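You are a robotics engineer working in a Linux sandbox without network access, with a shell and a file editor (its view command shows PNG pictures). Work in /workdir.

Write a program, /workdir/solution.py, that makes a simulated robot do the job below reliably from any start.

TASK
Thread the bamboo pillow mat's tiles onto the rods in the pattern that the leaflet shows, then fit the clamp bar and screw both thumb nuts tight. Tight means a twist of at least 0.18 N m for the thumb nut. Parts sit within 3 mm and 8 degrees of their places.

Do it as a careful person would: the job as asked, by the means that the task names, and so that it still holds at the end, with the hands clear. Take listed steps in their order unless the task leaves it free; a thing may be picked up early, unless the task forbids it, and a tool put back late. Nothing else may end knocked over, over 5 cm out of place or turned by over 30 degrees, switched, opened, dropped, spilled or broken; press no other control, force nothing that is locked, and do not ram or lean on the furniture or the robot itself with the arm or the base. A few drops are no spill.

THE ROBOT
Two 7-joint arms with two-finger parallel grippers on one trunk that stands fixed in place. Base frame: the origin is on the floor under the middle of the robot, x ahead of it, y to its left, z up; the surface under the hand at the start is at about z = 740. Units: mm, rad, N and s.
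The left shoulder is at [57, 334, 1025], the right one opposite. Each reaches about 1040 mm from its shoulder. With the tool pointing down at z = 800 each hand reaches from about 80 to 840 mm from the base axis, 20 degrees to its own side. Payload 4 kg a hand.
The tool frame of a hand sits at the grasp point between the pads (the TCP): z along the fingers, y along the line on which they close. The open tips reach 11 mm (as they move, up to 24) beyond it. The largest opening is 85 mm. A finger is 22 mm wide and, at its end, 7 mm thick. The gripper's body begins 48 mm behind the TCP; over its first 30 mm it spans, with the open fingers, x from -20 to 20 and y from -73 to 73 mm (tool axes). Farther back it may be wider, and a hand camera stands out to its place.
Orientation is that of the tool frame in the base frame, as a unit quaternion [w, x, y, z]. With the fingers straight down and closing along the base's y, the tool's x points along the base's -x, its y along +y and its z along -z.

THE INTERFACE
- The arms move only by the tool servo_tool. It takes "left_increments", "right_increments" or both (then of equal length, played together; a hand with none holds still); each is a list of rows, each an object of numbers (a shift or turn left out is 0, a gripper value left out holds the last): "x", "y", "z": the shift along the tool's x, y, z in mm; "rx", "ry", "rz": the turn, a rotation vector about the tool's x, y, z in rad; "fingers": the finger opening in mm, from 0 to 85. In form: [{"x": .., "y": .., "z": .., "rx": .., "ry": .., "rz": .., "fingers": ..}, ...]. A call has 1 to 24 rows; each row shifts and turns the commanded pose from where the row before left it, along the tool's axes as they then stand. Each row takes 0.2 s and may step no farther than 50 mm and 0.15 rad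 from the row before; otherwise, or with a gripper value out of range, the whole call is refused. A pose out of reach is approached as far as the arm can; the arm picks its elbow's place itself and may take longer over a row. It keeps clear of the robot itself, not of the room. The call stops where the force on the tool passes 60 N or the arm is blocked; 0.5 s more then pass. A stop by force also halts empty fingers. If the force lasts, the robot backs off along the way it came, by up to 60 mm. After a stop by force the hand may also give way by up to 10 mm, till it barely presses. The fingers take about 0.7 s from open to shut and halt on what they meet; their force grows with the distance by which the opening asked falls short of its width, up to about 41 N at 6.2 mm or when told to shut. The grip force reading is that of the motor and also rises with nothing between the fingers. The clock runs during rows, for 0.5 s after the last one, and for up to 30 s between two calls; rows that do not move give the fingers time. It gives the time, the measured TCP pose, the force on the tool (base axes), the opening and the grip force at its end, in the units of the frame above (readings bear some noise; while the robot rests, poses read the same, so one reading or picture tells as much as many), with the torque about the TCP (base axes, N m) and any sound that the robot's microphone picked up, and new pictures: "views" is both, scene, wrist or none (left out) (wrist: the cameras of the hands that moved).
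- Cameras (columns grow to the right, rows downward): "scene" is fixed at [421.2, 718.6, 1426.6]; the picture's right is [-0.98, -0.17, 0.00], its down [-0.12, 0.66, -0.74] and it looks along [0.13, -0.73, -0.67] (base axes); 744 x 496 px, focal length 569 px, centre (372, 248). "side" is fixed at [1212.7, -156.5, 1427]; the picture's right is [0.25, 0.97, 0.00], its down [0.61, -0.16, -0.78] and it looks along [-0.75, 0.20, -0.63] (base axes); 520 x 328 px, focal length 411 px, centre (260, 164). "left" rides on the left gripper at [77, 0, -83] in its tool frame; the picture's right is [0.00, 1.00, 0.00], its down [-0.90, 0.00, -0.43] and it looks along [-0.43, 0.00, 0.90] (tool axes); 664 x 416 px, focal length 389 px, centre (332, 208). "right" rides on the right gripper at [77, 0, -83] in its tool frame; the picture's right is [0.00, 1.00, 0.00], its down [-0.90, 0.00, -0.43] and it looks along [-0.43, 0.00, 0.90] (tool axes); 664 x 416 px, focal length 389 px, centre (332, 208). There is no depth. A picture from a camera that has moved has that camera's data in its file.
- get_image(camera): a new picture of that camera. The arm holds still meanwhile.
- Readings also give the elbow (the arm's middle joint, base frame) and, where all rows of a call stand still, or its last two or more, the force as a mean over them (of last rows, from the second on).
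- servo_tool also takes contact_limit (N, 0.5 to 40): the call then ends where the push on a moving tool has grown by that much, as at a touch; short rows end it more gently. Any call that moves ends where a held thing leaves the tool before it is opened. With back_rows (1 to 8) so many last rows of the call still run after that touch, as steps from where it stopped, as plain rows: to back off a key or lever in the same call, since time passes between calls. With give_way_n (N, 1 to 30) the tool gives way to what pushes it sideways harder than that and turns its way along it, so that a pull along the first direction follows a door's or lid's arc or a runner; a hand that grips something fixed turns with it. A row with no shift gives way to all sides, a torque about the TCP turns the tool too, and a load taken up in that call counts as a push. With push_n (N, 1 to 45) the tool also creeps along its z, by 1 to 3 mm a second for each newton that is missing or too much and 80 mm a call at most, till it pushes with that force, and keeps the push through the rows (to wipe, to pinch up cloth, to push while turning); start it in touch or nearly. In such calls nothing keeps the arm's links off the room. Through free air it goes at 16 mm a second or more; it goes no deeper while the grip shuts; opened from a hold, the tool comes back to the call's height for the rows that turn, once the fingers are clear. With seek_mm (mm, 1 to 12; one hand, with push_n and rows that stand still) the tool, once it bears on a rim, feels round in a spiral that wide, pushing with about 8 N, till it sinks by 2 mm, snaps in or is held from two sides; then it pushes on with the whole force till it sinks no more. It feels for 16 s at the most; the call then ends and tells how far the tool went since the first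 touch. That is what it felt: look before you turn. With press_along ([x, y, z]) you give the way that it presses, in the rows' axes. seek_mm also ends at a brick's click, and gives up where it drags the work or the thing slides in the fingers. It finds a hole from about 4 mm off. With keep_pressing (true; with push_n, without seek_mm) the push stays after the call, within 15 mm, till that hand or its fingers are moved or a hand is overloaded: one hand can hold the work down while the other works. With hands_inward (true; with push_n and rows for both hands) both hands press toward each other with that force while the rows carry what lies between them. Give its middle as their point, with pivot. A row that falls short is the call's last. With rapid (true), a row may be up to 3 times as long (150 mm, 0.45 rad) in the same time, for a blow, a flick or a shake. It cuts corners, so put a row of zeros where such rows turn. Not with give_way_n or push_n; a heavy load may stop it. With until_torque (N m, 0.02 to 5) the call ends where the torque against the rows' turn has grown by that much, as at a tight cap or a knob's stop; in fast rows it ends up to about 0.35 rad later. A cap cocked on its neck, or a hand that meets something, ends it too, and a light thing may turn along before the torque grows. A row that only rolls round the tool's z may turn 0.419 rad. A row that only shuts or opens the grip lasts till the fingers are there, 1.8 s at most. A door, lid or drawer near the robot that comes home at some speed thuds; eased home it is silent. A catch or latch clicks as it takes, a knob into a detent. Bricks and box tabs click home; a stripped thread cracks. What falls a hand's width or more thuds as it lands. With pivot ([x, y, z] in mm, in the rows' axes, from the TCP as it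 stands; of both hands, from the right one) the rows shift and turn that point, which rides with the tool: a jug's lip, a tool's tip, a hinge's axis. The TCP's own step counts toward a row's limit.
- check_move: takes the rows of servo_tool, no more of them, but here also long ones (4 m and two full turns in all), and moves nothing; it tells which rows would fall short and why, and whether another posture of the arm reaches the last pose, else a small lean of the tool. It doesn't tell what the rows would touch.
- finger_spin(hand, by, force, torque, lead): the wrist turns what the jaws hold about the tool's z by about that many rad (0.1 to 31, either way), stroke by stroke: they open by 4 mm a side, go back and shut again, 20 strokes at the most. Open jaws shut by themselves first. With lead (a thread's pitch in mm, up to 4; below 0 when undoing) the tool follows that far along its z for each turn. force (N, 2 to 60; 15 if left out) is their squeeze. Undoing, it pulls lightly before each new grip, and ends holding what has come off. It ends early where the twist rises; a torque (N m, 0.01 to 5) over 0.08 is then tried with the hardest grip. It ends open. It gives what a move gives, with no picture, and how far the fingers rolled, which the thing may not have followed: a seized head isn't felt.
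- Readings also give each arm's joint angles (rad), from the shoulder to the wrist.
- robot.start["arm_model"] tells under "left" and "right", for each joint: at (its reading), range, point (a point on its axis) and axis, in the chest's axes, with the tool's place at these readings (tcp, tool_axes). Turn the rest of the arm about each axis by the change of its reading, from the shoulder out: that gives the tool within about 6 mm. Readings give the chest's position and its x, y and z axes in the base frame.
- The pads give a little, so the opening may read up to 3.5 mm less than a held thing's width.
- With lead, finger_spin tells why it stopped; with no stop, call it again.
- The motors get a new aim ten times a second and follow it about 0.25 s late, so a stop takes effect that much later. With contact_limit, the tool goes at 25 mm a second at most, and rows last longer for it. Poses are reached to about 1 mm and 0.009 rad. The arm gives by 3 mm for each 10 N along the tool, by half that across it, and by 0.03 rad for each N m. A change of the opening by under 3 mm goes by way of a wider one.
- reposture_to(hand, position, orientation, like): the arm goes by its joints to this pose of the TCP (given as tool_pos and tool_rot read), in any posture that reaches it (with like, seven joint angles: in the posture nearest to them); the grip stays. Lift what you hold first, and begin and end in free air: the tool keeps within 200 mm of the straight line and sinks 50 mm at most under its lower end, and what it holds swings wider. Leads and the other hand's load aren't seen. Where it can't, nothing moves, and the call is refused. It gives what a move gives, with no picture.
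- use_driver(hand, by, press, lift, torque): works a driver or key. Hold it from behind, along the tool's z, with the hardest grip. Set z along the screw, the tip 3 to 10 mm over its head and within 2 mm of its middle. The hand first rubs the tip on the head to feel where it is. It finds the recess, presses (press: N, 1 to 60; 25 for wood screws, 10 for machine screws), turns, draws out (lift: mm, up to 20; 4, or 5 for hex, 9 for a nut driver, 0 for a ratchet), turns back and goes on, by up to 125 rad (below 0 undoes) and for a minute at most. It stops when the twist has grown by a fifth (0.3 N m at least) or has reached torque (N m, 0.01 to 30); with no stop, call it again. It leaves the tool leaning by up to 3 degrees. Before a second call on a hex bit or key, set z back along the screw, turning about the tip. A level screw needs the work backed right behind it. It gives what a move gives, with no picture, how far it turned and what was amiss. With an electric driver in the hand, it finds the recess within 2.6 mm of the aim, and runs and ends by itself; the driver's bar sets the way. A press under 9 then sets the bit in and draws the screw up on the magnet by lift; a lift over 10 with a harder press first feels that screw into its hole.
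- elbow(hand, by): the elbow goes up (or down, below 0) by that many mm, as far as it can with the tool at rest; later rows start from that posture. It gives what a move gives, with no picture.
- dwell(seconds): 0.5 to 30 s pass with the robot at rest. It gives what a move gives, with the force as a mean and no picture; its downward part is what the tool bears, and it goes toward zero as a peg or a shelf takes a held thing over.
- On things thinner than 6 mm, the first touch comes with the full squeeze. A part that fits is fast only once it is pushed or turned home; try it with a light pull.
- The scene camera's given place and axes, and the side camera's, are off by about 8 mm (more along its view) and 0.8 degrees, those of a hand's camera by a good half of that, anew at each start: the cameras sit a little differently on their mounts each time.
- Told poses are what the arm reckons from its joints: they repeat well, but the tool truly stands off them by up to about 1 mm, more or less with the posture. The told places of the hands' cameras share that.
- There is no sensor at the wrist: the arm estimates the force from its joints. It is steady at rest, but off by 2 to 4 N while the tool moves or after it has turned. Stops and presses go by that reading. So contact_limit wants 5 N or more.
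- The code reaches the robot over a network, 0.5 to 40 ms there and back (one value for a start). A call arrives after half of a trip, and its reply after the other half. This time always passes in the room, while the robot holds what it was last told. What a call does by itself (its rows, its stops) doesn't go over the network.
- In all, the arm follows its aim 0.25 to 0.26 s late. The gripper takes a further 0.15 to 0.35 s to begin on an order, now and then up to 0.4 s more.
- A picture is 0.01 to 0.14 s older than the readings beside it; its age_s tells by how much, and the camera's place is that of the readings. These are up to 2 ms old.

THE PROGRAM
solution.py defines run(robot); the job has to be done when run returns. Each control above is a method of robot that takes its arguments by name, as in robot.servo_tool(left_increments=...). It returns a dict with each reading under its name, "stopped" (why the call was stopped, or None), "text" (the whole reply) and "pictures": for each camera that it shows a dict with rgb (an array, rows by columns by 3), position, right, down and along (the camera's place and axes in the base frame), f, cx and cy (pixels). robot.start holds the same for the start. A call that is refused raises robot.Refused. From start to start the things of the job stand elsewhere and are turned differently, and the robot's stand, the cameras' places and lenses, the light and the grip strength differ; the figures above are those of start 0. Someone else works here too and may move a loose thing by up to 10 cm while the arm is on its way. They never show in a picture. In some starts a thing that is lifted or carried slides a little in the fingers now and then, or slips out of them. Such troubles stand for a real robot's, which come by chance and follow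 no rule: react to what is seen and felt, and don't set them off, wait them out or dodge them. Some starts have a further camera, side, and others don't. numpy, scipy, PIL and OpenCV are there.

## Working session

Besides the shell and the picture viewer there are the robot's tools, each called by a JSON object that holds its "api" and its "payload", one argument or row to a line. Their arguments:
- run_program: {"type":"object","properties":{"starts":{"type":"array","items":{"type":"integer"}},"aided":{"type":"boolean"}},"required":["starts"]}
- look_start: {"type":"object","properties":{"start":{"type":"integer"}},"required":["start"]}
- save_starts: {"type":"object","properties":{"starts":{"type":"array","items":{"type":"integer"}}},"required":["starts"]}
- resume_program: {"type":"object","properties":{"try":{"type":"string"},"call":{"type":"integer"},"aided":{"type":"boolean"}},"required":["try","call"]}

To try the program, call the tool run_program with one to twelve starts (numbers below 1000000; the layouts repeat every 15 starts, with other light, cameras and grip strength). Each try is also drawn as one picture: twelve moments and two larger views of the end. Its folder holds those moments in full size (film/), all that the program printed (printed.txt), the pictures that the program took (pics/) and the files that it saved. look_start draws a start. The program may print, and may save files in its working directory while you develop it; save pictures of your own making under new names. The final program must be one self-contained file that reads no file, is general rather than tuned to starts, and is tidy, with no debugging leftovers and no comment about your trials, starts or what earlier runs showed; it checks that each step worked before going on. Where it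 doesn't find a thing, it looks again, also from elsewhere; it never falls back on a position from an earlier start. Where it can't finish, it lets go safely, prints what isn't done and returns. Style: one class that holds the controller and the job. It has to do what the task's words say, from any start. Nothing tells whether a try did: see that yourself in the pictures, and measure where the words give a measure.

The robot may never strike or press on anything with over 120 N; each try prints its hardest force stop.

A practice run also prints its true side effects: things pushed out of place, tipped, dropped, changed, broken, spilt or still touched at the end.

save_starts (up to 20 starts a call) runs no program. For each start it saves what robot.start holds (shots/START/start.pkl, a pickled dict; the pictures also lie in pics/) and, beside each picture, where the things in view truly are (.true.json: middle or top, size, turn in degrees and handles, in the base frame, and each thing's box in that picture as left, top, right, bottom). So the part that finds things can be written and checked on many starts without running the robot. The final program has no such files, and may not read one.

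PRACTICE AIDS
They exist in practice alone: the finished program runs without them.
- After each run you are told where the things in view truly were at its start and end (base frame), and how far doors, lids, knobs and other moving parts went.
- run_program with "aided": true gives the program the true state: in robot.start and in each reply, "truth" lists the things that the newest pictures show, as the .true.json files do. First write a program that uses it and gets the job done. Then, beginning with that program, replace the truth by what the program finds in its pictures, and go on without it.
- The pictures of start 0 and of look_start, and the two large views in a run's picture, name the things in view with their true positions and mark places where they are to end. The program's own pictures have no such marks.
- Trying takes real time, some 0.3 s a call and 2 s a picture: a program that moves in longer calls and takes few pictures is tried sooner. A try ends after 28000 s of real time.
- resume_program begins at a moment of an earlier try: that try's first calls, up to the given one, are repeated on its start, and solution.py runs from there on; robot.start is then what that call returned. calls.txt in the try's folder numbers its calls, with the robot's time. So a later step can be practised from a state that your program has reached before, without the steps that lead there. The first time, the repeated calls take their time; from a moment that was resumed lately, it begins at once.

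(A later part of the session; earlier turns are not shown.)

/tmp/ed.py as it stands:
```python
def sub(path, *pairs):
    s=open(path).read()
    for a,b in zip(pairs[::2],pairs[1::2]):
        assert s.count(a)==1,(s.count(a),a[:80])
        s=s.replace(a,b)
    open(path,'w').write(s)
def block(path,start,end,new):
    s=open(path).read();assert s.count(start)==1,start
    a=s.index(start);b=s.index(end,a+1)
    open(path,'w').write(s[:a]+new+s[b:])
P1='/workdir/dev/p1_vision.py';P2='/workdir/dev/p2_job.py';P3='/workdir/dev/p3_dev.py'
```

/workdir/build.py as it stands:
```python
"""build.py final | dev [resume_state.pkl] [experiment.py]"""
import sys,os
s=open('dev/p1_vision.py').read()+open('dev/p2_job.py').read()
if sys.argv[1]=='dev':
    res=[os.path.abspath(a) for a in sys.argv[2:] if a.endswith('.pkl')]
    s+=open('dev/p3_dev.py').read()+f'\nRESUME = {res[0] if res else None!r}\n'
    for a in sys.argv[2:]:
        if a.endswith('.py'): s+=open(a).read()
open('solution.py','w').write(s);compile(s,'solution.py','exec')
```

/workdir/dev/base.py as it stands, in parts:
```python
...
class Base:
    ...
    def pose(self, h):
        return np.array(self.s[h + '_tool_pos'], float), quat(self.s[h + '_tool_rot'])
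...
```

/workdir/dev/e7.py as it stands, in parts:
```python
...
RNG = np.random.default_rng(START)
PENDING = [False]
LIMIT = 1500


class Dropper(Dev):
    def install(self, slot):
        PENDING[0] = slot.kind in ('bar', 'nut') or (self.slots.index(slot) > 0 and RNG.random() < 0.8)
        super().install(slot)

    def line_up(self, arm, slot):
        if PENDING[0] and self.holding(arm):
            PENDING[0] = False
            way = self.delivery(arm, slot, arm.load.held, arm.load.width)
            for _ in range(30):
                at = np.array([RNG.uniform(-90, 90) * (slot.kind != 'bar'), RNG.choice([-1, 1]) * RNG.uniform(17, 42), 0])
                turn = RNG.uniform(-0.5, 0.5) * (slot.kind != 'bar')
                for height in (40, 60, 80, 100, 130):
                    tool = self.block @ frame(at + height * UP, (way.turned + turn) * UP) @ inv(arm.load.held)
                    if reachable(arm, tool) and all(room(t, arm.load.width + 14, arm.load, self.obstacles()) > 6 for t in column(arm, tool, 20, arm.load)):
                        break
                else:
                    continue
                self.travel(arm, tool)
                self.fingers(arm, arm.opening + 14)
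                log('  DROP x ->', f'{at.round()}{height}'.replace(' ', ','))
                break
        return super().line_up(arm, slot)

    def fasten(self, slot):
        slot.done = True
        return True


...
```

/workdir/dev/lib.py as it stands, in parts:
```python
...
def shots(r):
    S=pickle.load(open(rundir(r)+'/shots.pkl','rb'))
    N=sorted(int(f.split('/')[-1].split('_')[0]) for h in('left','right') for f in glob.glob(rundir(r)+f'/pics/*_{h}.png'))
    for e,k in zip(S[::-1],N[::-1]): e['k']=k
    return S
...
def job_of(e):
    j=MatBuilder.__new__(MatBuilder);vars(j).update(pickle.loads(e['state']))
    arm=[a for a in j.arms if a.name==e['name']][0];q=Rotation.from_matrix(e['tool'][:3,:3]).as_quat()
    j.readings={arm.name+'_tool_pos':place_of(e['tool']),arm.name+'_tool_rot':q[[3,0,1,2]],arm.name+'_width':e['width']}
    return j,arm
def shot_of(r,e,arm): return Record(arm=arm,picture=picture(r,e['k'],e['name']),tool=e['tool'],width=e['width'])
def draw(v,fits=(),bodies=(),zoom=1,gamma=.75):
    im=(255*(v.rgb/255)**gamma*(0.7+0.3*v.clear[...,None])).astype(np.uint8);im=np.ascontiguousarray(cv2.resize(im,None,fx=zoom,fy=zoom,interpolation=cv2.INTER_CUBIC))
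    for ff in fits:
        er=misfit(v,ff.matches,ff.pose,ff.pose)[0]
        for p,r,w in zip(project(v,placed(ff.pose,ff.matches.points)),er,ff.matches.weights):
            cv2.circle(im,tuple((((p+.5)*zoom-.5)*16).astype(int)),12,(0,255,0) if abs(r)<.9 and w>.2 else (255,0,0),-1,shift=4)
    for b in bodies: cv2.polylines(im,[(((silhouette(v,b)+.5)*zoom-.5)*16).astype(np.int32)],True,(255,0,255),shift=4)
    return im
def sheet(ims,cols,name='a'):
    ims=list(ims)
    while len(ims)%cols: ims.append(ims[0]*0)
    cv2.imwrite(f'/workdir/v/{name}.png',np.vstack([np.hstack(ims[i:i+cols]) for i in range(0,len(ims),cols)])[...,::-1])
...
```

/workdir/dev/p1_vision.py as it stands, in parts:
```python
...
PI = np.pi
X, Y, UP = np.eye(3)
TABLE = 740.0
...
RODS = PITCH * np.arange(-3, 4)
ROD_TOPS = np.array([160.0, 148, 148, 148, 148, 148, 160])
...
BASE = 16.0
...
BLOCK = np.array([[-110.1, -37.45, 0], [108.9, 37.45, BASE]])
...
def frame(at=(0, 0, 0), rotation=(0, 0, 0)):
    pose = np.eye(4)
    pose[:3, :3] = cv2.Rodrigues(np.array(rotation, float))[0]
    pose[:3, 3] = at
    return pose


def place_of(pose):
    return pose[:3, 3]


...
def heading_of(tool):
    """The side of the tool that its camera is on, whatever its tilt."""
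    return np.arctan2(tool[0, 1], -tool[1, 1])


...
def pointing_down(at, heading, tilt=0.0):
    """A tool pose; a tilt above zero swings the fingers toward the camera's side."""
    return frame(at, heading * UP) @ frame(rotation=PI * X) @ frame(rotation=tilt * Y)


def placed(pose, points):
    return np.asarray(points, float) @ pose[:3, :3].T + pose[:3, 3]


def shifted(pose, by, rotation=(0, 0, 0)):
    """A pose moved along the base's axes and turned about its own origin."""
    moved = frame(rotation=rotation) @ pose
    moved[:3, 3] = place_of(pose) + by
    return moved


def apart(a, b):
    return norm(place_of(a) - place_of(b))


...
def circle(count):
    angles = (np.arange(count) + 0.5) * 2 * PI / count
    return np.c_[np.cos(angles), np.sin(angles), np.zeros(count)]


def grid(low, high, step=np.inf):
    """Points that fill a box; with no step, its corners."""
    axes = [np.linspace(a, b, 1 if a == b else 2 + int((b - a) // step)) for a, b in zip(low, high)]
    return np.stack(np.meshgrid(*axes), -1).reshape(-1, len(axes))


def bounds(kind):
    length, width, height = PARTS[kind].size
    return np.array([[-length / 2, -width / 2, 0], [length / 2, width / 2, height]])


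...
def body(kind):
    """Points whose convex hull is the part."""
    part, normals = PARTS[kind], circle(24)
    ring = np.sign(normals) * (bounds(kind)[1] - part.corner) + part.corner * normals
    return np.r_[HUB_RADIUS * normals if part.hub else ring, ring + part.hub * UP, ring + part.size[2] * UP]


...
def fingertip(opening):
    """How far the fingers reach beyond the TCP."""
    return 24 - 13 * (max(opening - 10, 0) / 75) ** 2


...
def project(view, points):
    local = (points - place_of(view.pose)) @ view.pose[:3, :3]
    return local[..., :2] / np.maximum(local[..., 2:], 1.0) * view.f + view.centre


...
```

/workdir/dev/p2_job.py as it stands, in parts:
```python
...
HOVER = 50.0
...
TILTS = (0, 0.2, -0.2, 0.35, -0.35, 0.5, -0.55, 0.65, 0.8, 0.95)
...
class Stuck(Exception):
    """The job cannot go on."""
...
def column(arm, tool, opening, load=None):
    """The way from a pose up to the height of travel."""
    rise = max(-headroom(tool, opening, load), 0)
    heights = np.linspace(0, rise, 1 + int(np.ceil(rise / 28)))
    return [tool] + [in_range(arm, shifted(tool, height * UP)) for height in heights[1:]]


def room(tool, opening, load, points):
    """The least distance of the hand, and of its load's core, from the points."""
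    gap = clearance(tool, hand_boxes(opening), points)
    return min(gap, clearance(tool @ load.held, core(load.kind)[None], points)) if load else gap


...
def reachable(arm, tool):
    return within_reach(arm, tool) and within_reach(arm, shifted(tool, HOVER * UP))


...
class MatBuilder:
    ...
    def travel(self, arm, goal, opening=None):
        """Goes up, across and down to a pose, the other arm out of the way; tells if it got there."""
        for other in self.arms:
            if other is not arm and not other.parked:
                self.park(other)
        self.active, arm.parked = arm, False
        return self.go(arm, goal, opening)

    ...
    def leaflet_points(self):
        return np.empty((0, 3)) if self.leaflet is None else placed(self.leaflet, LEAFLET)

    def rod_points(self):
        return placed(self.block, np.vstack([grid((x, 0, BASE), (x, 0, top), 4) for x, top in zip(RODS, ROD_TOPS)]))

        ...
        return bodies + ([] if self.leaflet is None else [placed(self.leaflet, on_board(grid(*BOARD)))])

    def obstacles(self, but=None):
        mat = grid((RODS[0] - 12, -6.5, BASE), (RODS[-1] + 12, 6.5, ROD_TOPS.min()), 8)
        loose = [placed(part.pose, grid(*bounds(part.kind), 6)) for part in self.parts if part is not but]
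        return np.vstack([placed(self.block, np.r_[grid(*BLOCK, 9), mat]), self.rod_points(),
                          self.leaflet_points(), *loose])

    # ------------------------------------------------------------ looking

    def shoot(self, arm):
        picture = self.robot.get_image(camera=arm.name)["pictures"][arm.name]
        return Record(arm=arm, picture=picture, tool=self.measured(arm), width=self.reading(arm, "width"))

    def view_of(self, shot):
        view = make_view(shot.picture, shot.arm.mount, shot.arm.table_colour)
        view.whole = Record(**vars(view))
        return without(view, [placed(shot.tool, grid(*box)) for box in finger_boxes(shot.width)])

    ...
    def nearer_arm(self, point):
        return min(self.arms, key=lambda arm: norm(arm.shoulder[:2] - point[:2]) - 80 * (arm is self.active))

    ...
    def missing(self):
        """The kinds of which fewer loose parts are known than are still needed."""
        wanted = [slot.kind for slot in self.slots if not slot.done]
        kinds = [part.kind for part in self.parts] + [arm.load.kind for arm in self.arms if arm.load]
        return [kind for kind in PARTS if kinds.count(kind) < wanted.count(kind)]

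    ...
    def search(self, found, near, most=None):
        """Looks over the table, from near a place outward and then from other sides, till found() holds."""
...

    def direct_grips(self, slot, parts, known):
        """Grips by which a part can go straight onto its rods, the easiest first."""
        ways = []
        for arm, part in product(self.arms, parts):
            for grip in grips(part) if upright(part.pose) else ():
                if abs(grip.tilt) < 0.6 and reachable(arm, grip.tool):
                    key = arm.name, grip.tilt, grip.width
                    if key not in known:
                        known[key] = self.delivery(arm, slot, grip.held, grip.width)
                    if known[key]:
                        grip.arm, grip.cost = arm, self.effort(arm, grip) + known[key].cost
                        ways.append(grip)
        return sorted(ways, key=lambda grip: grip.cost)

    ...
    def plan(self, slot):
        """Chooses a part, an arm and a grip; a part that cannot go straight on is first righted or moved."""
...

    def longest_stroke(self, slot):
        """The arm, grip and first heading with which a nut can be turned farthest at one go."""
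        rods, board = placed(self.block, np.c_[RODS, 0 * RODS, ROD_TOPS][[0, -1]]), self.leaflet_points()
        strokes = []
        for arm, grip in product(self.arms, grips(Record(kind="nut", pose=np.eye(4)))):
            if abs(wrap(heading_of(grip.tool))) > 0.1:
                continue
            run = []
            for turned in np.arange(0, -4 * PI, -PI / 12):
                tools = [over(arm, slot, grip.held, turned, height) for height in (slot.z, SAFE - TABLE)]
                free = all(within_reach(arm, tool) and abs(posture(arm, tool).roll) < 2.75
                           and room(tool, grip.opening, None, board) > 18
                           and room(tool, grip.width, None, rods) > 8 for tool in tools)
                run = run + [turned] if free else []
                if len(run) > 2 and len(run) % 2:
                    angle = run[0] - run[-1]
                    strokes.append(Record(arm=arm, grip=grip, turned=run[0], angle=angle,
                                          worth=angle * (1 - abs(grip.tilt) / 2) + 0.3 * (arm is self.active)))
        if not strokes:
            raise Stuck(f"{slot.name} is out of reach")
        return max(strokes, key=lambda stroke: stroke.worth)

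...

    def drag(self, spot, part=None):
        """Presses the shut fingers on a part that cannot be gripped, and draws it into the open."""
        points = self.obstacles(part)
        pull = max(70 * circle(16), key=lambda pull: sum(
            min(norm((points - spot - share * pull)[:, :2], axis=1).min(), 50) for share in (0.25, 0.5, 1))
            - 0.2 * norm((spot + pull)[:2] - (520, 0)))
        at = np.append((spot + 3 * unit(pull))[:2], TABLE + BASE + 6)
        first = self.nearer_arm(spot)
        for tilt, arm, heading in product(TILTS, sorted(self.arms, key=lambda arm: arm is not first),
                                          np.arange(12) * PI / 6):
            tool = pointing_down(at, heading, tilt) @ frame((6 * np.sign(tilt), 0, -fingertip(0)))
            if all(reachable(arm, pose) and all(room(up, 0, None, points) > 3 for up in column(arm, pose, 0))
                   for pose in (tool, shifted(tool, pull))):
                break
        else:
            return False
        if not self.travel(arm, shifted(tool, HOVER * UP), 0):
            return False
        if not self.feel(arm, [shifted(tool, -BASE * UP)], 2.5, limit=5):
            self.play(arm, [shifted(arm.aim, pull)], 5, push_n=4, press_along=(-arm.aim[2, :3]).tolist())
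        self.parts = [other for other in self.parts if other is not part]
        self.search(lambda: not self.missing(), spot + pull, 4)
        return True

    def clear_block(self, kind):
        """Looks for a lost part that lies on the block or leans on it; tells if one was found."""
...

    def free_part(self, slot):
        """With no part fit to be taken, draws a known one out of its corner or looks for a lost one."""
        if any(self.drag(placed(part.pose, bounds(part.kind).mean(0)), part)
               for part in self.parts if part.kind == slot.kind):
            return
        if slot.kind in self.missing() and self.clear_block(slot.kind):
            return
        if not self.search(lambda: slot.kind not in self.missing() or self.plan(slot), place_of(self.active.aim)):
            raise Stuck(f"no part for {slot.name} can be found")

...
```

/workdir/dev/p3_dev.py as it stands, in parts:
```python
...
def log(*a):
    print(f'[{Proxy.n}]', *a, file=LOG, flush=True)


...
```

{"api": "run_program", "payload": {
  "starts": [165,167,172]
}}

```text
start 165: the program ran to its end; ended at 762 s after 363 calls; force stops 0; side effects: none; picture: runs/016_start165/film.png
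truly, at the start (base frame, mm): threading block middle [529.0, 65.0, 820.0], turned -95.0 degrees; bamboo tile middle [713.0, 95.0, 755.0], turned -107.0 degrees; bamboo tile middle [358.0, -79.0, 755.0], turned 144.0 degrees; bamboo tile middle [681.0, 244.0, 755.0], turned 40.0 degrees; half tile middle [567.0, -119.0, 755.0], turned -54.0 degrees; bamboo tile middle [428.0, 121.0, 755.0], turned 154.0 degrees; bamboo tile middle [571.0, 251.0, 755.0], turned -46.0 degrees; bamboo tile middle [713.0, -281.0, 755.0], turned 55.0 degrees; half tile middle [611.0, 125.0, 755.0], turned 68.0 degrees; bamboo tile middle [613.0, 330.0, 755.0], turned -2.0 degrees; bamboo tile middle [625.0, 20.0, 755.0], turned -109.0 degrees; bamboo tile middle [642.0, -58.0, 755.0], turned -94.0 degrees; half tile middle [652.0, -172.0, 755.0], turned 72.0 degrees; bamboo tile middle [376.0, 17.0, 755.0], turned -109.0 degrees; bamboo tile middle [518.0, -259.0, 755.0], turned -166.0 degrees; bamboo tile middle [400.0, 255.0, 755.0], turned -113.0 degrees
truly, at the end (base frame, mm): threading block middle [529.0, 65.0, 820.0], turned -95.0 degrees; bamboo tile middle [713.0, 95.0, 755.0], turned -107.0 degrees; bamboo tile middle [532.0, 104.0, 801.0], turned 85.0 degrees; bamboo tile middle [623.0, 104.0, 746.0], turned -164.0 degrees; half tile middle [594.0, 47.0, 759.0], turned -151.0 degrees; bamboo tile middle [528.0, 52.0, 801.0], turned 85.0 degrees; bamboo tile middle [601.0, 141.0, 746.0], turned -71.0 degrees; bamboo tile middle [713.0, -281.0, 755.0], turned 55.0 degrees; half tile middle [641.0, 142.0, 755.0], turned 128.0 degrees; bamboo tile middle [535.0, 130.0, 771.0], turned -95.0 degrees; bamboo tile middle [468.0, 60.0, 754.0], turned 108.0 degrees; bamboo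 tile middle [642.0, -58.0, 755.0], turned -94.0 degrees; half tile middle [523.0, -12.0, 771.0], turned 85.0 degrees; bamboo tile middle [526.0, 26.0, 771.0], turned -95.0 degrees; bamboo tile middle [599.0, 44.0, 746.0], turned -90.0 degrees; bamboo tile middle [530.0, 78.0, 771.0], turned -95.0 degrees
CRASH

start 167: the program ran to its end; ended at 727 s after 334 calls; force stops 0; side effects: bm tile10 is still touched; picture: runs/016_start167/film.png
truly, at the start (base frame, mm): threading block middle [513.0, -65.0, 820.0], turned -5.0 degrees; bamboo tile middle [640.0, -375.0, 755.0], turned -46.0 degrees; bamboo tile middle [694.0, -275.0, 755.0], turned 132.0 degrees; bamboo tile middle [802.0, 223.0, 755.0], turned 166.0 degrees; half tile middle [639.0, -225.0, 755.0], turned 67.0 degrees; bamboo tile middle [751.0, 0.0, 755.0], turned -68.0 degrees; bamboo tile middle [644.0, 204.0, 755.0], turned -78.0 degrees; bamboo tile middle [679.0, -179.0, 755.0], turned 92.0 degrees; half tile middle [561.0, 196.0, 755.0], turned 26.0 degrees; bamboo tile middle [776.0, 104.0, 755.0], turned 173.0 degrees; bamboo tile middle [468.0, -414.0, 755.0], turned 54.0 degrees; bamboo tile middle [638.0, -310.0, 755.0], turned -83.0 degrees; half tile middle [615.0, -179.0, 755.0], turned 136.0 degrees; bamboo tile middle [449.0, 69.0, 755.0], turned 88.0 degrees; bamboo tile middle [456.0, -276.0, 755.0], turned 14.0 degrees; bamboo tile middle [880.0, 221.0, 755.0], turned 12.0 degrees
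truly, at the end (base frame, mm): threading block middle [513.0, -65.0, 820.0], turned -5.0 degrees; bamboo tile middle [449.0, -59.0, 771.0], turned -5.0 degrees; bamboo tile middle [475.0, -62.0, 801.0], turned 175.0 degrees; bamboo tile middle [802.0, 223.0, 755.0], turned 166.0 degrees; half tile middle [591.0, -72.0, 771.0], turned -5.0 degrees; bamboo tile middle [496.0, -27.0, 934.0], turned 21.0 degrees; bamboo tile middle [501.0, -64.0, 771.0], turned -5.0 degrees; bamboo tile middle [553.0, -68.0, 771.0], turned -3.0 degrees; half tile middle [436.0, -58.0, 801.0], turned -4.0 degrees; bamboo tile middle [776.0, 104.0, 755.0], turned 173.0 degrees; bamboo tile middle [477.0, -1.0, 746.0], turned -24.0 degrees; bamboo tile middle [638.0, -310.0, 755.0], turned -83.0 degrees; half tile middle [564.0, -5.0, 752.0], turned 114.0 degrees; bamboo tile middle [496.0, -115.0, 759.0], turned 175.0 degrees; bamboo tile middle [477.0, -132.0, 746.0], turned -1.0 degrees; bamboo tile middle [880.0, 221.0, 755.0], turned 12.0 degrees
CRASH

start 172: the program ran to its end; ended at 749 s after 371 calls; force stops 0; side effects: none; picture: runs/016_start172/film.png
truly, at the start (base frame, mm): threading block middle [615.0, 77.0, 820.0], turned 89.0 degrees; bamboo tile middle [472.0, 199.0, 755.0], turned 11.0 degrees; bamboo tile middle [583.0, -141.0, 755.0], turned 167.0 degrees; bamboo tile middle [600.0, 311.0, 755.0], turned -59.0 degrees; half tile middle [772.0, 33.0, 755.0], turned 76.0 degrees; bamboo tile middle [618.0, 242.0, 755.0], turned 43.0 degrees; bamboo tile middle [531.0, 357.0, 755.0], turned 158.0 degrees; bamboo tile middle [729.0, -91.0, 755.0], turned -41.0 degrees; half tile middle [363.0, 419.0, 755.0], turned -18.0 degrees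; bamboo tile middle [363.0, 150.0, 755.0], turned -70.0 degrees; bamboo tile middle [750.0, -202.0, 755.0], turned 52.0 degrees; bamboo tile middle [641.0, -269.0, 755.0], turned -167.0 degrees; half tile middle [509.0, 135.0, 755.0], turned -61.0 degrees; bamboo tile middle [508.0, -63.0, 755.0], turned -101.0 degrees; bamboo tile middle [660.0, 295.0, 755.0], turned 166.0 degrees; bamboo tile middle [454.0, 83.0, 755.0], turned -27.0 degrees
truly, at the end (base frame, mm): threading block middle [615.0, 77.0, 820.0], turned 89.0 degrees; bamboo tile middle [555.0, 124.0, 746.0], turned -70.0 degrees; bamboo tile middle [615.0, 89.0, 801.0], turned 88.0 degrees; bamboo tile middle [615.0, 116.0, 771.0], turned -92.0 degrees; half tile middle [676.0, 49.0, 765.0], turned -14.0 degrees; bamboo tile middle [682.0, 85.0, 755.0], turned -17.0 degrees; bamboo tile middle [615.0, 63.0, 771.0], turned 89.0 degrees; bamboo tile middle [729.0, -91.0, 755.0], turned -41.0 degrees; half tile middle [617.0, 155.0, 771.0], turned -92.0 degrees; bamboo tile middle [614.0, 12.0, 771.0], turned -91.0 degrees; bamboo tile middle [750.0, -202.0, 755.0], turned 52.0 degrees; bamboo tile middle [641.0, -269.0, 755.0], turned -167.0 degrees; half tile middle [614.0, -1.0, 801.0], turned -92.0 degrees; bamboo tile middle [617.0, 142.0, 801.0], turned -92.0 degrees; bamboo tile middle [549.0, 19.0, 746.0], turned 107.0 degrees; bamboo tile middle [613.0, 38.0, 801.0], turned -91.0 degrees
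CRASH
```

```bash
cd /workdir; python3 dev/brief.py 016 | grep -v "^  File" | sed 's/ line_up:None seated:False//g' | cut -c1-1300
```

```text
## 016_start165  14 llrrrrrllll [ 2.   1.2 -5.4][-0.4  9.4 -4.4] [ 4.6  4.  -1. ][ 1.6 -2.7  4.2] | [31]g R | [45]l R DROP[14.,41.,,0.]130 L | [82]d L DROP[-70.,,42.,,,0.]130 search:False s0*4 L | [149]l L | [162]g L DROP[,1.,37.,,0.]130 search:False s1 s1 T811 off search:False drag:True L-0.20 | [240]d L DROP[,47.,-40.,,,0.]130 L | [276]d L+relay T777 sd L DROP[,18.,-37.,,,0.]130 L-0.55+relay LOAD(T 0.16 0.94 [0.4, 1.5, 1.7] -1.0) T764 sd L | [343]l L DROP[-73.,,41.,,,0.]130
    raise SystemError('real time is up')
SystemError: real time is up
## 016_start167  14 lrrrrrrllll [ 5.9 -0.6  3.3][-1.4 -2.8 -4.8] [ 2.9 -6.5 -3. ][ 1.8  6.5 -1.5] | [32]g R T940 seek[-2.9,0.7,-80.0] off | [46]l R DROP[-21.,-39.,,,0.]130 R | [84]d R DROP[-49.,,36.,,,0.]130 L | [131]l L DROP[-19.,-36.,,,0.]130 search:False s1 s1 T812 off search:False drag:True R T928 seek[-0.7,0.0,-79.6] off | [212]g R DROP[47.,40.,,0.]130 search:False s1 s1 T788 off search:False drag:True L | [290]d R DROP[,41.,-40.,,,0.]130 R | [327]d L0.35
    raise SystemError('real time is up')
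SystemError: real time is up
## 016_start172  14 llrrrrrrllll [ 2.3 -1.4  6. ][0.  2.7 2. ] [ 1.2 -1.1 -1.1][ 0.8 -7.1 -9. ] | [34]g L LOAD(T 0.76 0.93 [-1.6, 0.6, 0.7] 4.0) | [46]l L DROP[-74.,,38.,,,0.]130 L | [81]d L | [93]l L | [105]g L DROP[-44.,-38.,,,0.]130 L | [142]d L | [154]d L DROP[,-4.,-40.,,,0.]130 search:False s0 s1 s1 drag:False s0 L | [217]l L DROP[52.,37.,,0.]130 L | [252]g R0.50 DROP[-22.,-40.,,,0.]130 search:False s0*6 NOPLAN drag:False s0*6 NOPLAN*19
    raise SystemError('real time is up')
SystemError: real time is up
```

```bash
cd /workdir && grep "drag\|strays.*\[\[\|strays.*'\[" runs/016_*/log.txt | cut -c10-230; tail -32 runs/016_start172/log.txt | head -8 | cut -c1-150; cat > /tmp/t3.py <<'E'
exec(open('/workdir/dev/lib.py').read())
R='016_start172';S=shots(R)
j,a=job_of(S[-1]);print(j.missing(),[(p.kind,place_of(p.pose).round().tolist(),p.pose[2,:3].round(1).tolist(),round(p.score,2)) for p in j.parts if p.kind in('green','light')])
ims=[]
for e in S:
    if e['tag']=='strays' and e['n']>270 and len(ims)<6:
        j,a=job_of(e);v=j.view_of(shot_of(R,e,a))
        im=draw(v,bodies=[placed(p.pose,body(p.kind)) for p in j.parts])
        c=project(v,np.array([660,60,760.])).astype(int);im=np.pad(im,((200,200),(200,200),(0,0)))
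        ims.append(im[c[1]+200-130:c[1]+200+130,c[0]+200-170:c[0]+200+170])
sheet(ims,3)
E
python3 /tmp/t3.py
```

```text
start165/log.txt:[211]   strays green [588.5  61.3 740. ] 0.50 -> ['[567.2  60.  762. ]'] 
start165/log.txt:[213]   strays green [567.2  60.  762. ] 0.50 -> ['[565.6  57.8 762. ]'] 
start165/log.txt:[227]   drag [565.6  57.8 762. ] -> True 
start167/log.txt:[185]   strays light [518.7  -5.2 740. ] 0.50 -> ['[ 497.1 -104.1  762. ]'] 
start167/log.txt:[187]   strays light [ 497.1 -104.1  762. ] 0.50 -> ['[497.2 -99.8 762. ]'] 
start167/log.txt:[199]   drag [497.2 -99.8 762. ] -> True 
start167/log.txt:[259]   strays green [520.   -5.4 740. ] 0.50 -> ['[560.5 -14.4 762. ]'] 
start167/log.txt:[261]   strays green [560.5 -14.4 762. ] 0.50 -> ['[562.1 -14.5 762. ]'] 
start167/log.txt:[277]   drag [562.1 -14.5 762. ] -> True 
start172/log.txt:[201]   strays dark [674.3  75.8 740. ] 0.50 -> ['[667.3  84.5 762. ]'] 
start172/log.txt:[203]   strays dark [667.3  84.5 762. ] 0.50 -> ['[667.7  85.5 762. ]'] 
start172/log.txt:[203]   drag [667.7  85.5 762. ] -> False 
start172/log.txt:[313]   drag [670.3  53.1 746. ] {kind=green pose=<655.3 53.0 746.0 y90.5> score=1.49 misses=0} -> False 
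    super().install(slot)
    ~~~~~~~~~~~~~~~^^^^^^
  File "solution.py", line 1727, in install
    super().install(slot)
    ~~~~~~~~~~~~~~~^^^^^^
  File "solution.py", line 1563, in install
    self.free_part(slot)
    ~~~~~~~~~~~~~~^^^^^^
['green'] [('light', [534.0, 14.0, 747.0], [-0.0, 1.0, 0.0], np.float64(1.91)), ('light', [540.0, 118.0, 747.0], [0.0, 1.0, 0.0], np.float64(1.91)), ('light', [728.0, -92.0, 740.0], [-0.0, 0.0, 1.0], np.float64(1.87)), ('light', [640.0, -270.0, 740.0], [-0.0, -0.0, 1.0], np.float64(1.78)), ('green', [655.0, 53.0, 746.0], [-0.0, 1.0, -0.0], np.float64(1.49))]Traceback (most recent call last):
  File "/tmp/t3.py", line 11, in <module>
    sheet(ims,3)
    ~~~~~^^^^^^^
  File "<string>", line 29, in sheet
    return _nx.concatenate(arrs, 0, dtype=dtype, casting=casting)
           ~~~~~~~~~~~~~~~^^^^^^^^^^^^^^^^^^^^^^^^^^^^^^^^^^^^^^^
ValueError: need at least one array to concatenate
```

View /workdir/v/a.png

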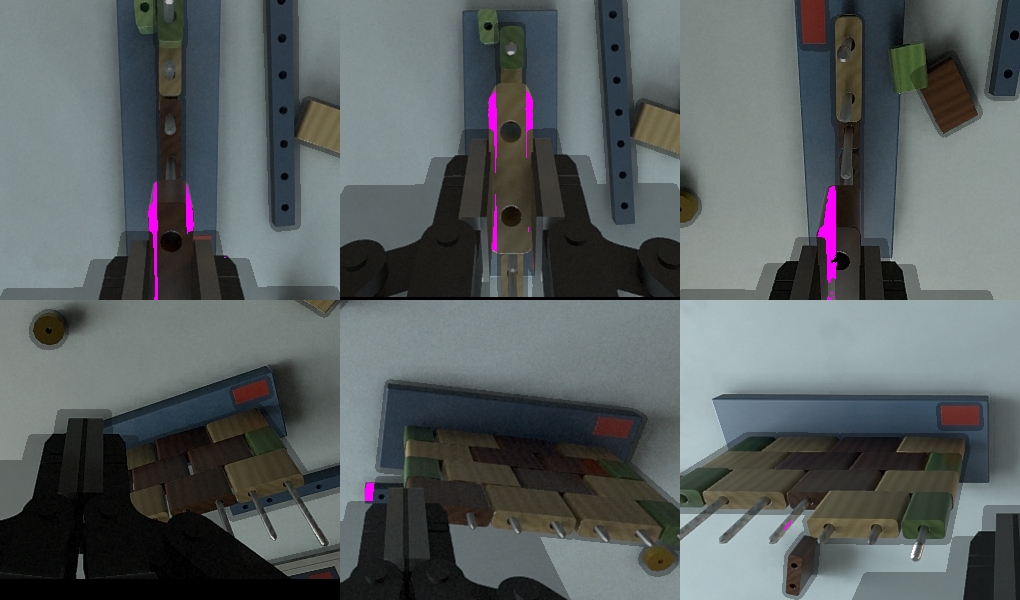

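```bash
cd /workdir && sed -i "s/if e\['tag'\]=='strays' and e\['n'\]>270 and len(ims)<6:/if 288<e['n']<314 and len(ims)<8:/; s/sheet(ims,3)/sheet(ims,4)/" /tmp/t3.py && python3 /tmp/t3.py | cut -c1-10; grep -m1 "^\[[0-9]*\] block" runs/016_start172/log.txt
```

```text
['green'] 
[34] block <614.2 76.7 740.0 y88.9> leaflet <816.8 101.8 740.0 y0.9>Traceback (most recent call last):
  File "/tmp/t3.py", line 11, in <module>
    sheet(ims,4)
    ~~~~~^^^^^^^
  File "<string>", line 29, in sheet
    return _nx.concatenate(arrs, 1, dtype=dtype, casting=casting)
           ~~~~~~~~~~~~~~~^^^^^^^^^^^^^^^^^^^^^^^^^^^^^^^^^^^^^^^
ValueError: all the input array dimensions except for the concatenation axis must match exactly, but along dimension 0, the array at index 0 has size 0 and the array at index 2 has size 260
```

View /workdir/v/a.png

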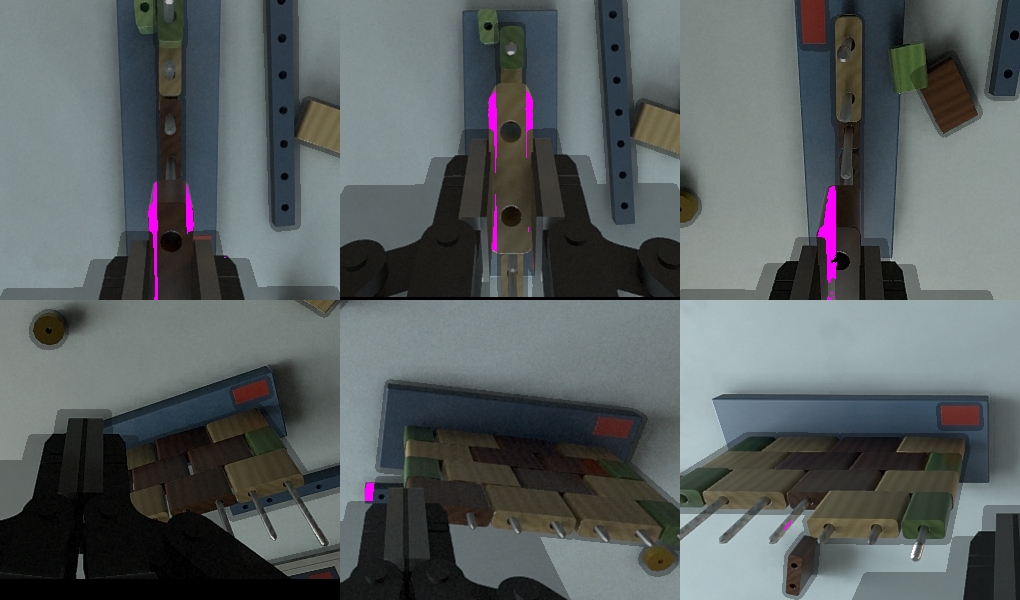

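```bash
cd /workdir && cat > /tmp/e3.py <<'E'
exec(open('/tmp/ed.py').read())
block(P2,'    def drag(self, spot, part=None):','        if not self.travel(arm, shifted(tool, HOVER * UP), 0):','''    def drag(self, spot, part=None):
        """Presses the shut fingers on a part that cannot be gripped, and draws it into the open."""
        way = next(self.drags(np.append(spot[:2], TABLE + BASE + 6), self.obstacles(part)), None)
        if not way:
            return False
        arm, tool, pull = way
''')
sub(P2,'''    def longest_stroke(self, slot):''','''    def drags(self, spot, points):
        """The arm, its pose and the shift by which a thing can be drawn from a spot, to the most open place first."""
        def gap(pull):
            return min(norm((points - spot - pull)[:, :2], axis=1).min(), 60)

        def free(arm, tool):
            return reachable(arm, tool) and all(room(pose, 0, None, points) > 3 for pose in column(arm, tool, 0))

        arms = sorted(self.arms, key=lambda arm: arm is not self.nearer_arm(spot))
        hands = [(arm, pointing_down(spot, heading, tilt) @ frame((6 * np.sign(tilt), 0, -fingertip(0))))
                 for tilt, arm, heading in product(TILTS, arms, np.arange(12) * PI / 6)]
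        hands = [hand for hand in hands if free(*hand)]
        pulls = sorted((length * way for length, way in product((40, 80, 150), circle(16))),
                       key=lambda pull: (norm(pull) + norm((spot + pull)[:2] - (520, 0))) / 10 - gap(pull))
        for pull, (arm, tool) in product(pulls, hands):
            if gap(pull) > gap(0) + 10 and gap(pull / 2) > min(gap(0) - 4, 20) and all(
                    free(arm, shifted(tool, share * pull)) for share in (1, 0.75, 0.5, 0.25)):
                yield arm, tool, pull

    def longest_stroke(self, slot):''')
block(P2,'    def free_part(self, slot):','    def install(self','''    def drag_any(self, kind):
        return any(self.drag(placed(part.pose, bounds(kind).mean(0)), part) for part in self.parts if part.kind == kind)

    def free_part(self, slot):
        """With no part fit to be taken, draws one out of its corner or looks for a lost one; tells if it could."""
        return (self.drag_any(slot.kind) or (slot.kind in self.missing() and self.clear_block(slot.kind))
                or self.search(lambda: self.plan(slot), place_of(self.active.aim)) or self.drag_any(slot.kind))

''')
sub(P2,'''                self.free_part(slot)
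                continue''','''                if not self.free_part(slot):
                    raise Stuck(f"no part for {slot.name} can be found and taken")
                continue''')
sub('/workdir/dev/e7.py','''                    tool = self.block @ frame(at + height * UP, (way.turned + turn) * UP) @ inv(arm.load.held)
''','''                    tool = self.block @ frame(at + height * UP, -np.sign(at[1]) * 0.5 * X) @ frame(rotation=(way.turned + turn) * UP) @ inv(arm.load.held)
''','(40, 60, 80, 100, 130)','(30, 45, 60)','''                log('  DROP''','''                FROZEN[:] = [p.pose for p in self.parts if p.kind == slot.kind]
                log('  DROP''','''        PENDING[0] = slot''','''        FROZEN.clear()
        PENDING[0] = slot''','PENDING = [False]','PENDING = [False]\nFROZEN = []\nthawed = lambda parts: [p for p in parts if all(apart(p.pose, f) > 8 for f in FROZEN)]',
'''    def fasten(''','''    def direct_grips(self, slot, parts, known):
        return super().direct_grips(slot, thawed(parts), known)

    def reachable_grips(self, parts):
        return super().reachable_grips(thawed(parts))

    def drag(self, spot, part=None):
        return (part is None or bool(thawed([part]))) and super().drag(spot, part)

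    def fasten(''','LIMIT = 1500','LIMIT = 2400')
E
python3 /tmp/e3.py; cat > /tmp/t4.py <<'E'
exec(open('/workdir/dev/lib.py').read())
R='016_start172';S=shots(R)
j,a=job_of(S[-1])
for spot,part in(((667.7,85.5,762),None),((670,53,762),[p for p in j.parts if p.kind=='green'][0]),((640,100,762),None),((590,100,762),None),((630,-20,762),None)):
    t=time.time();w=next(j.drags(np.array(spot,float),j.obstacles(part)),None)
    print(spot,w and (w[0].name,w[1][:3,2].round(2).tolist(),round(np.degrees(heading_of(w[1]))),w[2]),round(time.time()-t,1))
j,a=job_of(shots('015_start160')[-1]);p=[p for p in j.parts if p.kind=='bar'][0]
w=next(j.drags(np.append(placed(p.pose,bounds('bar').mean(0))[:2],762),j.obstacles(p)),None);print(place_of(p.pose),place_of(j.block),w and (w[0].name,w[1][:3,2].round(2).tolist(),w[2]))
E
python3 /tmp/t4.py
```

```text
(667.7, 85.5, 762) None 0.5
(670, 53, 762) None 0.5
(640, 100, 762) None 0.6
(590, 100, 762) ('left', [0.52, 0.0, -0.85], 180, array([-124.7,  -83.3,    0. ])) 0.8
(630, -20, 762) None 0.6
[607.2 -32.6 740.7] [549.9   2.9 740. ] ('right', [-0.17, 0.1, -0.98], array([39.2,  7.8,  0. ]))
```

```bash
cd /workdir && cat > /tmp/e4.py <<'E'
exec(open('/tmp/ed.py').read())
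sub(P2,'''        hands = [(arm, pointing_down(spot, heading, tilt) @ frame((6 * np.sign(tilt), 0, -fingertip(0))))
                 for tilt, arm, heading in product(TILTS, arms, np.arange(12) * PI / 6)]
''','''        leans = [0 * UP] + [angle * axis for angle, axis in product((0.15, 0.3, 0.5, 0.7), circle(12))]
        hands = [(arm, shifted(pointing_down(spot, heading), 0, lean) @ frame(-fingertip(0) * UP))
                 for lean, arm, heading in product(leans, arms, np.arange(12) * PI / 6)]
''','np.append(spot[:2], TABLE + BASE + 6), self.obstacles(part)','np.append(spot[:2], TABLE + BASE + 11), self.obstacles(part)',
'[shifted(tool, -BASE * UP)], 2.5','[shifted(tool, -20 * UP)], 2.5')
E
python3 /tmp/e4.py; sed -i 's/762/767/g' /tmp/t4.py; python3 /tmp/t4.py
```

```text
(667.7, 85.5, 767) None 3.1
(670, 53, 767) None 3.1
(640, 100, 767) None 3.2
(590, 100, 767) ('right', [0.46, -0.12, -0.88], 152, array([-124.7,  -83.3,    0. ])) 4.4
(630, -20, 767) ('right', [-0.12, 0.46, -0.88], -88, array([-147.1,  -29.3,    0. ])) 3.5
[607.2 -32.6 740.7] [549.9   2.9 740. ] ('right', [-0.11, 0.11, -0.99], array([39.2,  7.8,  0. ]))
```

```bash
cd /workdir && cat > /tmp/t5.py <<'E'
exec(open('/workdir/dev/lib.py').read())
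R='016_start172';S=shots(R)
j,a=job_of(S[-1]);print([(p.kind,place_of(p.pose).round().tolist()) for p in j.parts if p.pose[0,3]>630])
j.parts=[]
pts=j.obstacles()
leans = [0 * UP] + [angle * axis for angle, axis in product((0.15, 0.3, 0.5, 0.7), circle(12))]
for spot in((667.7,85.5,767),(640,100,767)):
  spot=np.array(spot)
  for arm in j.arms:
    n=np.zeros(4,int)
    for lean,h in product(leans,np.arange(12)*PI/6):
        t=shifted(pointing_down(spot,h),0,lean)@frame(-24*UP)
        r=reachable(arm,t);c=room(t,0,None,pts)>3;col=r and c and all(room(p,0,None,pts)>3 for p in column(arm,t,0))
        n+=[r,c,r and c,col]
    print(spot,arm.name,n)
  w=next(j.drags(spot,pts),None);print(w and (w[0].name,w[1][:3,2].round(2).tolist(),w[2]))
E
python3 /tmp/t5.py
```

```text
[('dark', [750.0, -203.0, 739.0]), ('nut', [771.0, 108.0, 740.0]), ('nut', [713.0, 390.0, 740.0]), ('light', [728.0, -92.0, 740.0]), ('light', [640.0, -270.0, 740.0]), ('bar', [702.0, 103.0, 741.0]), ('green', [655.0, 53.0, 746.0]), ('dark', [676.0, 65.0, 765.0])]
[667.7  85.5 767. ] left [372 102   3   3]
[667.7  85.5 767. ] right [204 102   1   0]
('left', [-0.21, -0.21, -0.96], array([ 29.3, 147.1,   0. ]))
[640 100 767] left [408  38   0   0]
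[640 100 767] right [228  38   0   0]
None
```

```bash
cd /workdir && cat > /tmp/e5.py <<'E'
exec(open('/tmp/ed.py').read())
block(P2,'    def obstacles(self, but=None):','    # ------------------------------------------------------------ looking','''    def fixed_points(self):
        mat = grid((RODS[0] - 12, -6.5, BASE), (RODS[-1] + 12, 6.5, ROD_TOPS.min()), 8)
        return np.vstack([placed(self.block, np.r_[grid(*BLOCK, 9), mat]), self.rod_points(), self.leaflet_points()])

    def obstacles(self, but=None):
        loose = [placed(part.pose, grid(*bounds(part.kind), 6)) for part in self.parts if part is not but]
        return np.vstack([self.fixed_points(), *loose])

''')
sub(P2,'''    def drags(self, spot, points):
        """The arm, its pose and the shift by which a thing can be drawn from a spot, to the most open place first."""
''','''    def drags(self, spot, part):
        """The arm, its pose and the shift by which a thing can be drawn from a spot, to the most open place first."""
        fixed, points = self.fixed_points(), self.obstacles(part)

''','room(pose, 0, None, points) > 3 for pose in column(arm, tool, 0))','room(pose, 0, None, fixed) > 3 for pose in column(arm, tool, 0))',
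'TABLE + BASE + 11), self.obstacles(part))','TABLE + BASE + 11), part)')
E
python3 /tmp/e5.py; sed -i 's/j.obstacles(part)/part/; s/j.obstacles(p)/p/' /tmp/t4.py; python3 /tmp/t4.py; python3 build.py dev dev/e7.py
```

```text
(667.7, 85.5, 767) ('left', [-0.21, -0.21, -0.96], 1, array([ 7.8, 39.2,  0. ])) 2.6
(670, 53, 767) ('right', [-0.17, 0.62, -0.76], -4, array([ -29.3, -147.1,    0. ])) 2.5
(640, 100, 767) None 2.5
(590, 100, 767) ('right', [0.46, -0.12, -0.88], 152, array([-124.7,  -83.3,    0. ])) 3.1
(630, -20, 767) ('right', [-0.12, 0.46, -0.88], -88, array([-147.1,  -29.3,    0. ])) 2.7
[607.2 -32.6 740.7] [549.9   2.9 740. ] ('right', [-0.11, 0.11, -0.99], array([39.2,  7.8,  0. ]))
```

{"api": "run_program", "payload": {
  "starts": [166,168,173,175]
}}

```text
start 166: the program ran to its end; ended at 1105 s after 502 calls; force stops 0; side effects: none; picture: runs/017_start166/film.png
truly, at the start (base frame, mm): threading block middle [541.0, -38.0, 820.0], turned -88.0 degrees; bamboo tile middle [440.0, -13.0, 755.0], turned 114.0 degrees; bamboo tile middle [492.0, -384.0, 755.0], turned -171.0 degrees; bamboo tile middle [607.0, 137.0, 755.0], turned 17.0 degrees; half tile middle [724.0, -141.0, 755.0], turned -66.0 degrees; bamboo tile middle [621.0, -76.0, 755.0], turned -69.0 degrees; bamboo tile middle [525.0, 191.0, 755.0], turned -157.0 degrees; bamboo tile middle [497.0, -193.0, 755.0], turned -80.0 degrees; half tile middle [639.0, 58.0, 755.0], turned -126.0 degrees; bamboo tile middle [767.0, 296.0, 755.0], turned -117.0 degrees; bamboo tile middle [414.0, -262.0, 755.0], turned 148.0 degrees; bamboo tile middle [443.0, -155.0, 755.0], turned -37.0 degrees; half tile middle [794.0, -338.0, 755.0], turned 114.0 degrees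; bamboo tile middle [489.0, 133.0, 755.0], turned 175.0 degrees; bamboo tile middle [685.0, 150.0, 755.0], turned 73.0 degrees; bamboo tile middle [337.0, 129.0, 755.0], turned -170.0 degrees
truly, at the end (base frame, mm): threading block middle [541.0, -38.0, 820.0], turned -88.0 degrees; bamboo tile middle [440.0, -13.0, 755.0], turned 114.0 degrees; bamboo tile middle [492.0, -384.0, 755.0], turned -171.0 degrees; bamboo tile middle [487.0, -71.0, 756.0], turned -55.0 degrees; half tile middle [724.0, -141.0, 755.0], turned -66.0 degrees; bamboo tile middle [621.0, -76.0, 755.0], turned -69.0 degrees; bamboo tile middle [540.0, -25.0, 771.0], turned 93.0 degrees; bamboo tile middle [497.0, -193.0, 755.0], turned -80.0 degrees; half tile middle [639.0, 58.0, 755.0], turned -126.0 degrees; bamboo tile middle [767.0, 296.0, 755.0], turned -117.0 degrees; bamboo tile middle [414.0, -262.0, 755.0], turned 148.0 degrees; bamboo tile middle [443.0, -155.0, 755.0], turned -37.0 degrees; half tile middle [794.0, -338.0, 755.0], turned 114.0 degrees; bamboo tile middle [537.0, 27.0, 771.0], turned 92.0 degrees; bamboo tile middle [685.0, 150.0, 755.0], turned 73.0 degrees; bamboo tile middle [337.0, 129.0, 755.0], turned -170.0 degrees
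Stopped: tile 3 of row 1 could not be fitted.
Not done: tile 3 of row 1, tile 1 of row 2, tile 2 of row 2, tile 3 of row 2, tile 4 of row 2, tile 4 of row 3, tile 1 of row 3, tile 2 of row 3, tile 3 of row 3, tile 1 of row 4, tile 2 of row 4, tile 3 of row 4, tile 4 of row 4, the clamp bar, the thumb nut by the red mark, the other thumb nut.

start 168: the program ran to its end; ended at 1252 s after 516 calls; force stops 0; side effects: none; picture: runs/017_start168/film.png
truly, at the start (base frame, mm): threading block middle [589.0, -62.0, 820.0], turned -171.0 degrees; bamboo tile middle [721.0, -336.0, 755.0], turned 17.0 degrees; bamboo tile middle [835.0, -266.0, 755.0], turned 42.0 degrees; bamboo tile middle [646.0, 133.0, 755.0], turned -177.0 degrees; half tile middle [669.0, 87.0, 755.0], turned -127.0 degrees; bamboo tile middle [798.0, 121.0, 755.0], turned -65.0 degrees; bamboo tile middle [559.0, 42.0, 755.0], turned 99.0 degrees; bamboo tile middle [614.0, -172.0, 755.0], turned -66.0 degrees; half tile middle [706.0, 164.0, 755.0], turned 86.0 degrees; bamboo tile middle [541.0, 253.0, 755.0], turned 166.0 degrees; bamboo tile middle [692.0, -212.0, 755.0], turned -113.0 degrees; bamboo tile middle [768.0, -216.0, 755.0], turned -42.0 degrees; half tile middle [542.0, -221.0, 755.0], turned -69.0 degrees; bamboo tile middle [477.0, 72.0, 755.0], turned -27.0 degrees; bamboo tile middle [500.0, -172.0, 755.0], turned 85.0 degrees; bamboo tile middle [866.0, 281.0, 755.0], turned -32.0 degrees
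truly, at the end (base frame, mm): threading block middle [589.0, -62.0, 820.0], turned -171.0 degrees; bamboo tile middle [654.0, -52.0, 771.0], turned 10.0 degrees; bamboo tile middle [577.0, -64.0, 801.0], turned -171.0 degrees; bamboo tile middle [646.0, 133.0, 755.0], turned -177.0 degrees; half tile middle [513.0, -74.0, 831.0], turned -172.0 degrees; bamboo tile middle [798.0, 121.0, 755.0], turned -65.0 degrees; bamboo tile middle [627.0, -57.0, 801.0], turned 9.0 degrees; bamboo tile middle [551.0, -68.0, 771.0], turned 9.0 degrees; half tile middle [511.0, -74.0, 771.0], turned -172.0 degrees; bamboo tile middle [541.0, 253.0, 755.0], turned 166.0 degrees; bamboo tile middle [603.0, -61.0, 771.0], turned 9.0 degrees; bamboo tile middle [768.0, -216.0, 755.0], turned -42.0 degrees; half tile middle [666.0, -51.0, 801.0], turned -171.0 degrees; bamboo tile middle [477.0, 72.0, 755.0], turned -27.0 degrees; bamboo tile middle [526.0, -73.0, 801.0], turned -170.0 degrees; bamboo tile middle [866.0, 281.0, 755.0], turned -32.0 degrees
CRASH

start 173: the program ran to its end; ended at 1248 s after 502 calls; force stops 0; side effects: none; picture: runs/017_start173/film.png
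truly, at the start (base frame, mm): threading block middle [581.0, 17.0, 820.0], turned -87.0 degrees; bamboo tile middle [508.0, -191.0, 755.0], turned 22.0 degrees; bamboo tile middle [662.0, -133.0, 755.0], turned 74.0 degrees; bamboo tile middle [494.0, 271.0, 755.0], turned -57.0 degrees; half tile middle [694.0, -7.0, 755.0], turned 18.0 degrees; bamboo tile middle [493.0, 104.0, 755.0], turned -40.0 degrees; bamboo tile middle [407.0, 96.0, 755.0], turned -88.0 degrees; bamboo tile middle [779.0, -253.0, 755.0], turned -159.0 degrees; half tile middle [608.0, 253.0, 755.0], turned -92.0 degrees; bamboo tile middle [671.0, 128.0, 755.0], turned -40.0 degrees; bamboo tile middle [477.0, -405.0, 755.0], turned 115.0 degrees; bamboo tile middle [524.0, -271.0, 755.0], turned -170.0 degrees; half tile middle [509.0, -58.0, 755.0], turned 99.0 degrees; bamboo tile middle [349.0, 63.0, 755.0], turned -127.0 degrees; bamboo tile middle [362.0, -36.0, 755.0], turned 22.0 degrees; bamboo tile middle [418.0, 10.0, 755.0], turned -5.0 degrees
truly, at the end (base frame, mm): threading block middle [581.0, 17.0, 820.0], turned -87.0 degrees; bamboo tile middle [582.0, -22.0, 771.0], turned 93.0 degrees; bamboo tile middle [580.0, 31.0, 771.0], turned 92.0 degrees; bamboo tile middle [494.0, 271.0, 755.0], turned -57.0 degrees; half tile middle [694.0, -7.0, 755.0], turned 18.0 degrees; bamboo tile middle [491.0, 106.0, 755.0], turned -42.0 degrees; bamboo tile middle [407.0, 96.0, 755.0], turned -88.0 degrees; bamboo tile middle [779.0, -253.0, 755.0], turned -159.0 degrees; half tile middle [576.0, 95.0, 801.0], turned -85.0 degrees; bamboo tile middle [576.0, 82.0, 771.0], turned 93.0 degrees; bamboo tile middle [579.0, 56.0, 801.0], turned -86.0 degrees; bamboo tile middle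 [524.0, -271.0, 755.0], turned -170.0 degrees; half tile middle [500.0, -79.0, 755.0], turned 167.0 degrees; bamboo tile middle [349.0, 63.0, 755.0], turned -127.0 degrees; bamboo tile middle [362.0, -36.0, 755.0], turned 22.0 degrees; bamboo tile middle [551.0, 20.0, 771.0], turned 99.0 degrees
CRASH

start 175: the program ran to its end; ended at 1281 s after 518 calls; force stops 0; side effects: bm tile10 is still touched; picture: runs/017_start175/film.png
truly, at the start (base frame, mm): threading block middle [549.0, 3.0, 820.0], turned -98.0 degrees; bamboo tile middle [765.0, -340.0, 755.0], turned 140.0 degrees; bamboo tile middle [405.0, -31.0, 755.0], turned 115.0 degrees; bamboo tile middle [384.0, 293.0, 755.0], turned 12.0 degrees; half tile middle [612.0, -184.0, 755.0], turned 116.0 degrees; bamboo tile middle [309.0, 150.0, 755.0], turned 35.0 degrees; bamboo tile middle [753.0, 255.0, 755.0], turned -135.0 degrees; bamboo tile middle [614.0, -339.0, 755.0], turned 99.0 degrees; half tile middle [611.0, 213.0, 755.0], turned 112.0 degrees; bamboo tile middle [462.0, 219.0, 755.0], turned -160.0 degrees; bamboo tile middle [507.0, -231.0, 755.0], turned 105.0 degrees; bamboo tile middle [692.0, -183.0, 755.0], turned 65.0 degrees; half tile middle [537.0, -140.0, 755.0], turned -151.0 degrees; bamboo tile middle [604.0, 282.0, 755.0], turned 130.0 degrees; bamboo tile middle [344.0, -101.0, 755.0], turned 25.0 degrees; bamboo tile middle [496.0, 160.0, 755.0], turned -121.0 degrees
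truly, at the end (base frame, mm): threading block middle [549.0, 3.0, 820.0], turned -98.0 degrees; bamboo tile middle [765.0, -340.0, 755.0], turned 140.0 degrees; bamboo tile middle [551.0, 16.0, 771.0], turned -97.0 degrees; bamboo tile middle [384.0, 293.0, 755.0], turned 12.0 degrees; half tile middle [559.0, 79.0, 801.0], turned -98.0 degrees; bamboo tile middle [515.0, -28.0, 763.0], turned 76.0 degrees; bamboo tile middle [753.0, 255.0, 755.0], turned -135.0 degrees; bamboo tile middle [614.0, -339.0, 755.0], turned 99.0 degrees; half tile middle [539.0, -75.0, 771.0], turned 83.0 degrees; bamboo tile middle [462.0, 219.0, 755.0], turned -160.0 degrees; bamboo tile middle [519.0, 51.0, 771.0], turned 68.0 degrees; bamboo tile middle [692.0, -183.0, 755.0], turned 65.0 degrees; half tile middle [537.0, -140.0, 755.0], turned -151.0 degrees; bamboo tile middle [558.0, 66.0, 771.0], turned -97.0 degrees; bamboo tile middle [545.0, -36.0, 771.0], turned 81.0 degrees; bamboo tile middle [496.0, 160.0, 755.0], turned -121.0 degrees
CRASH
```

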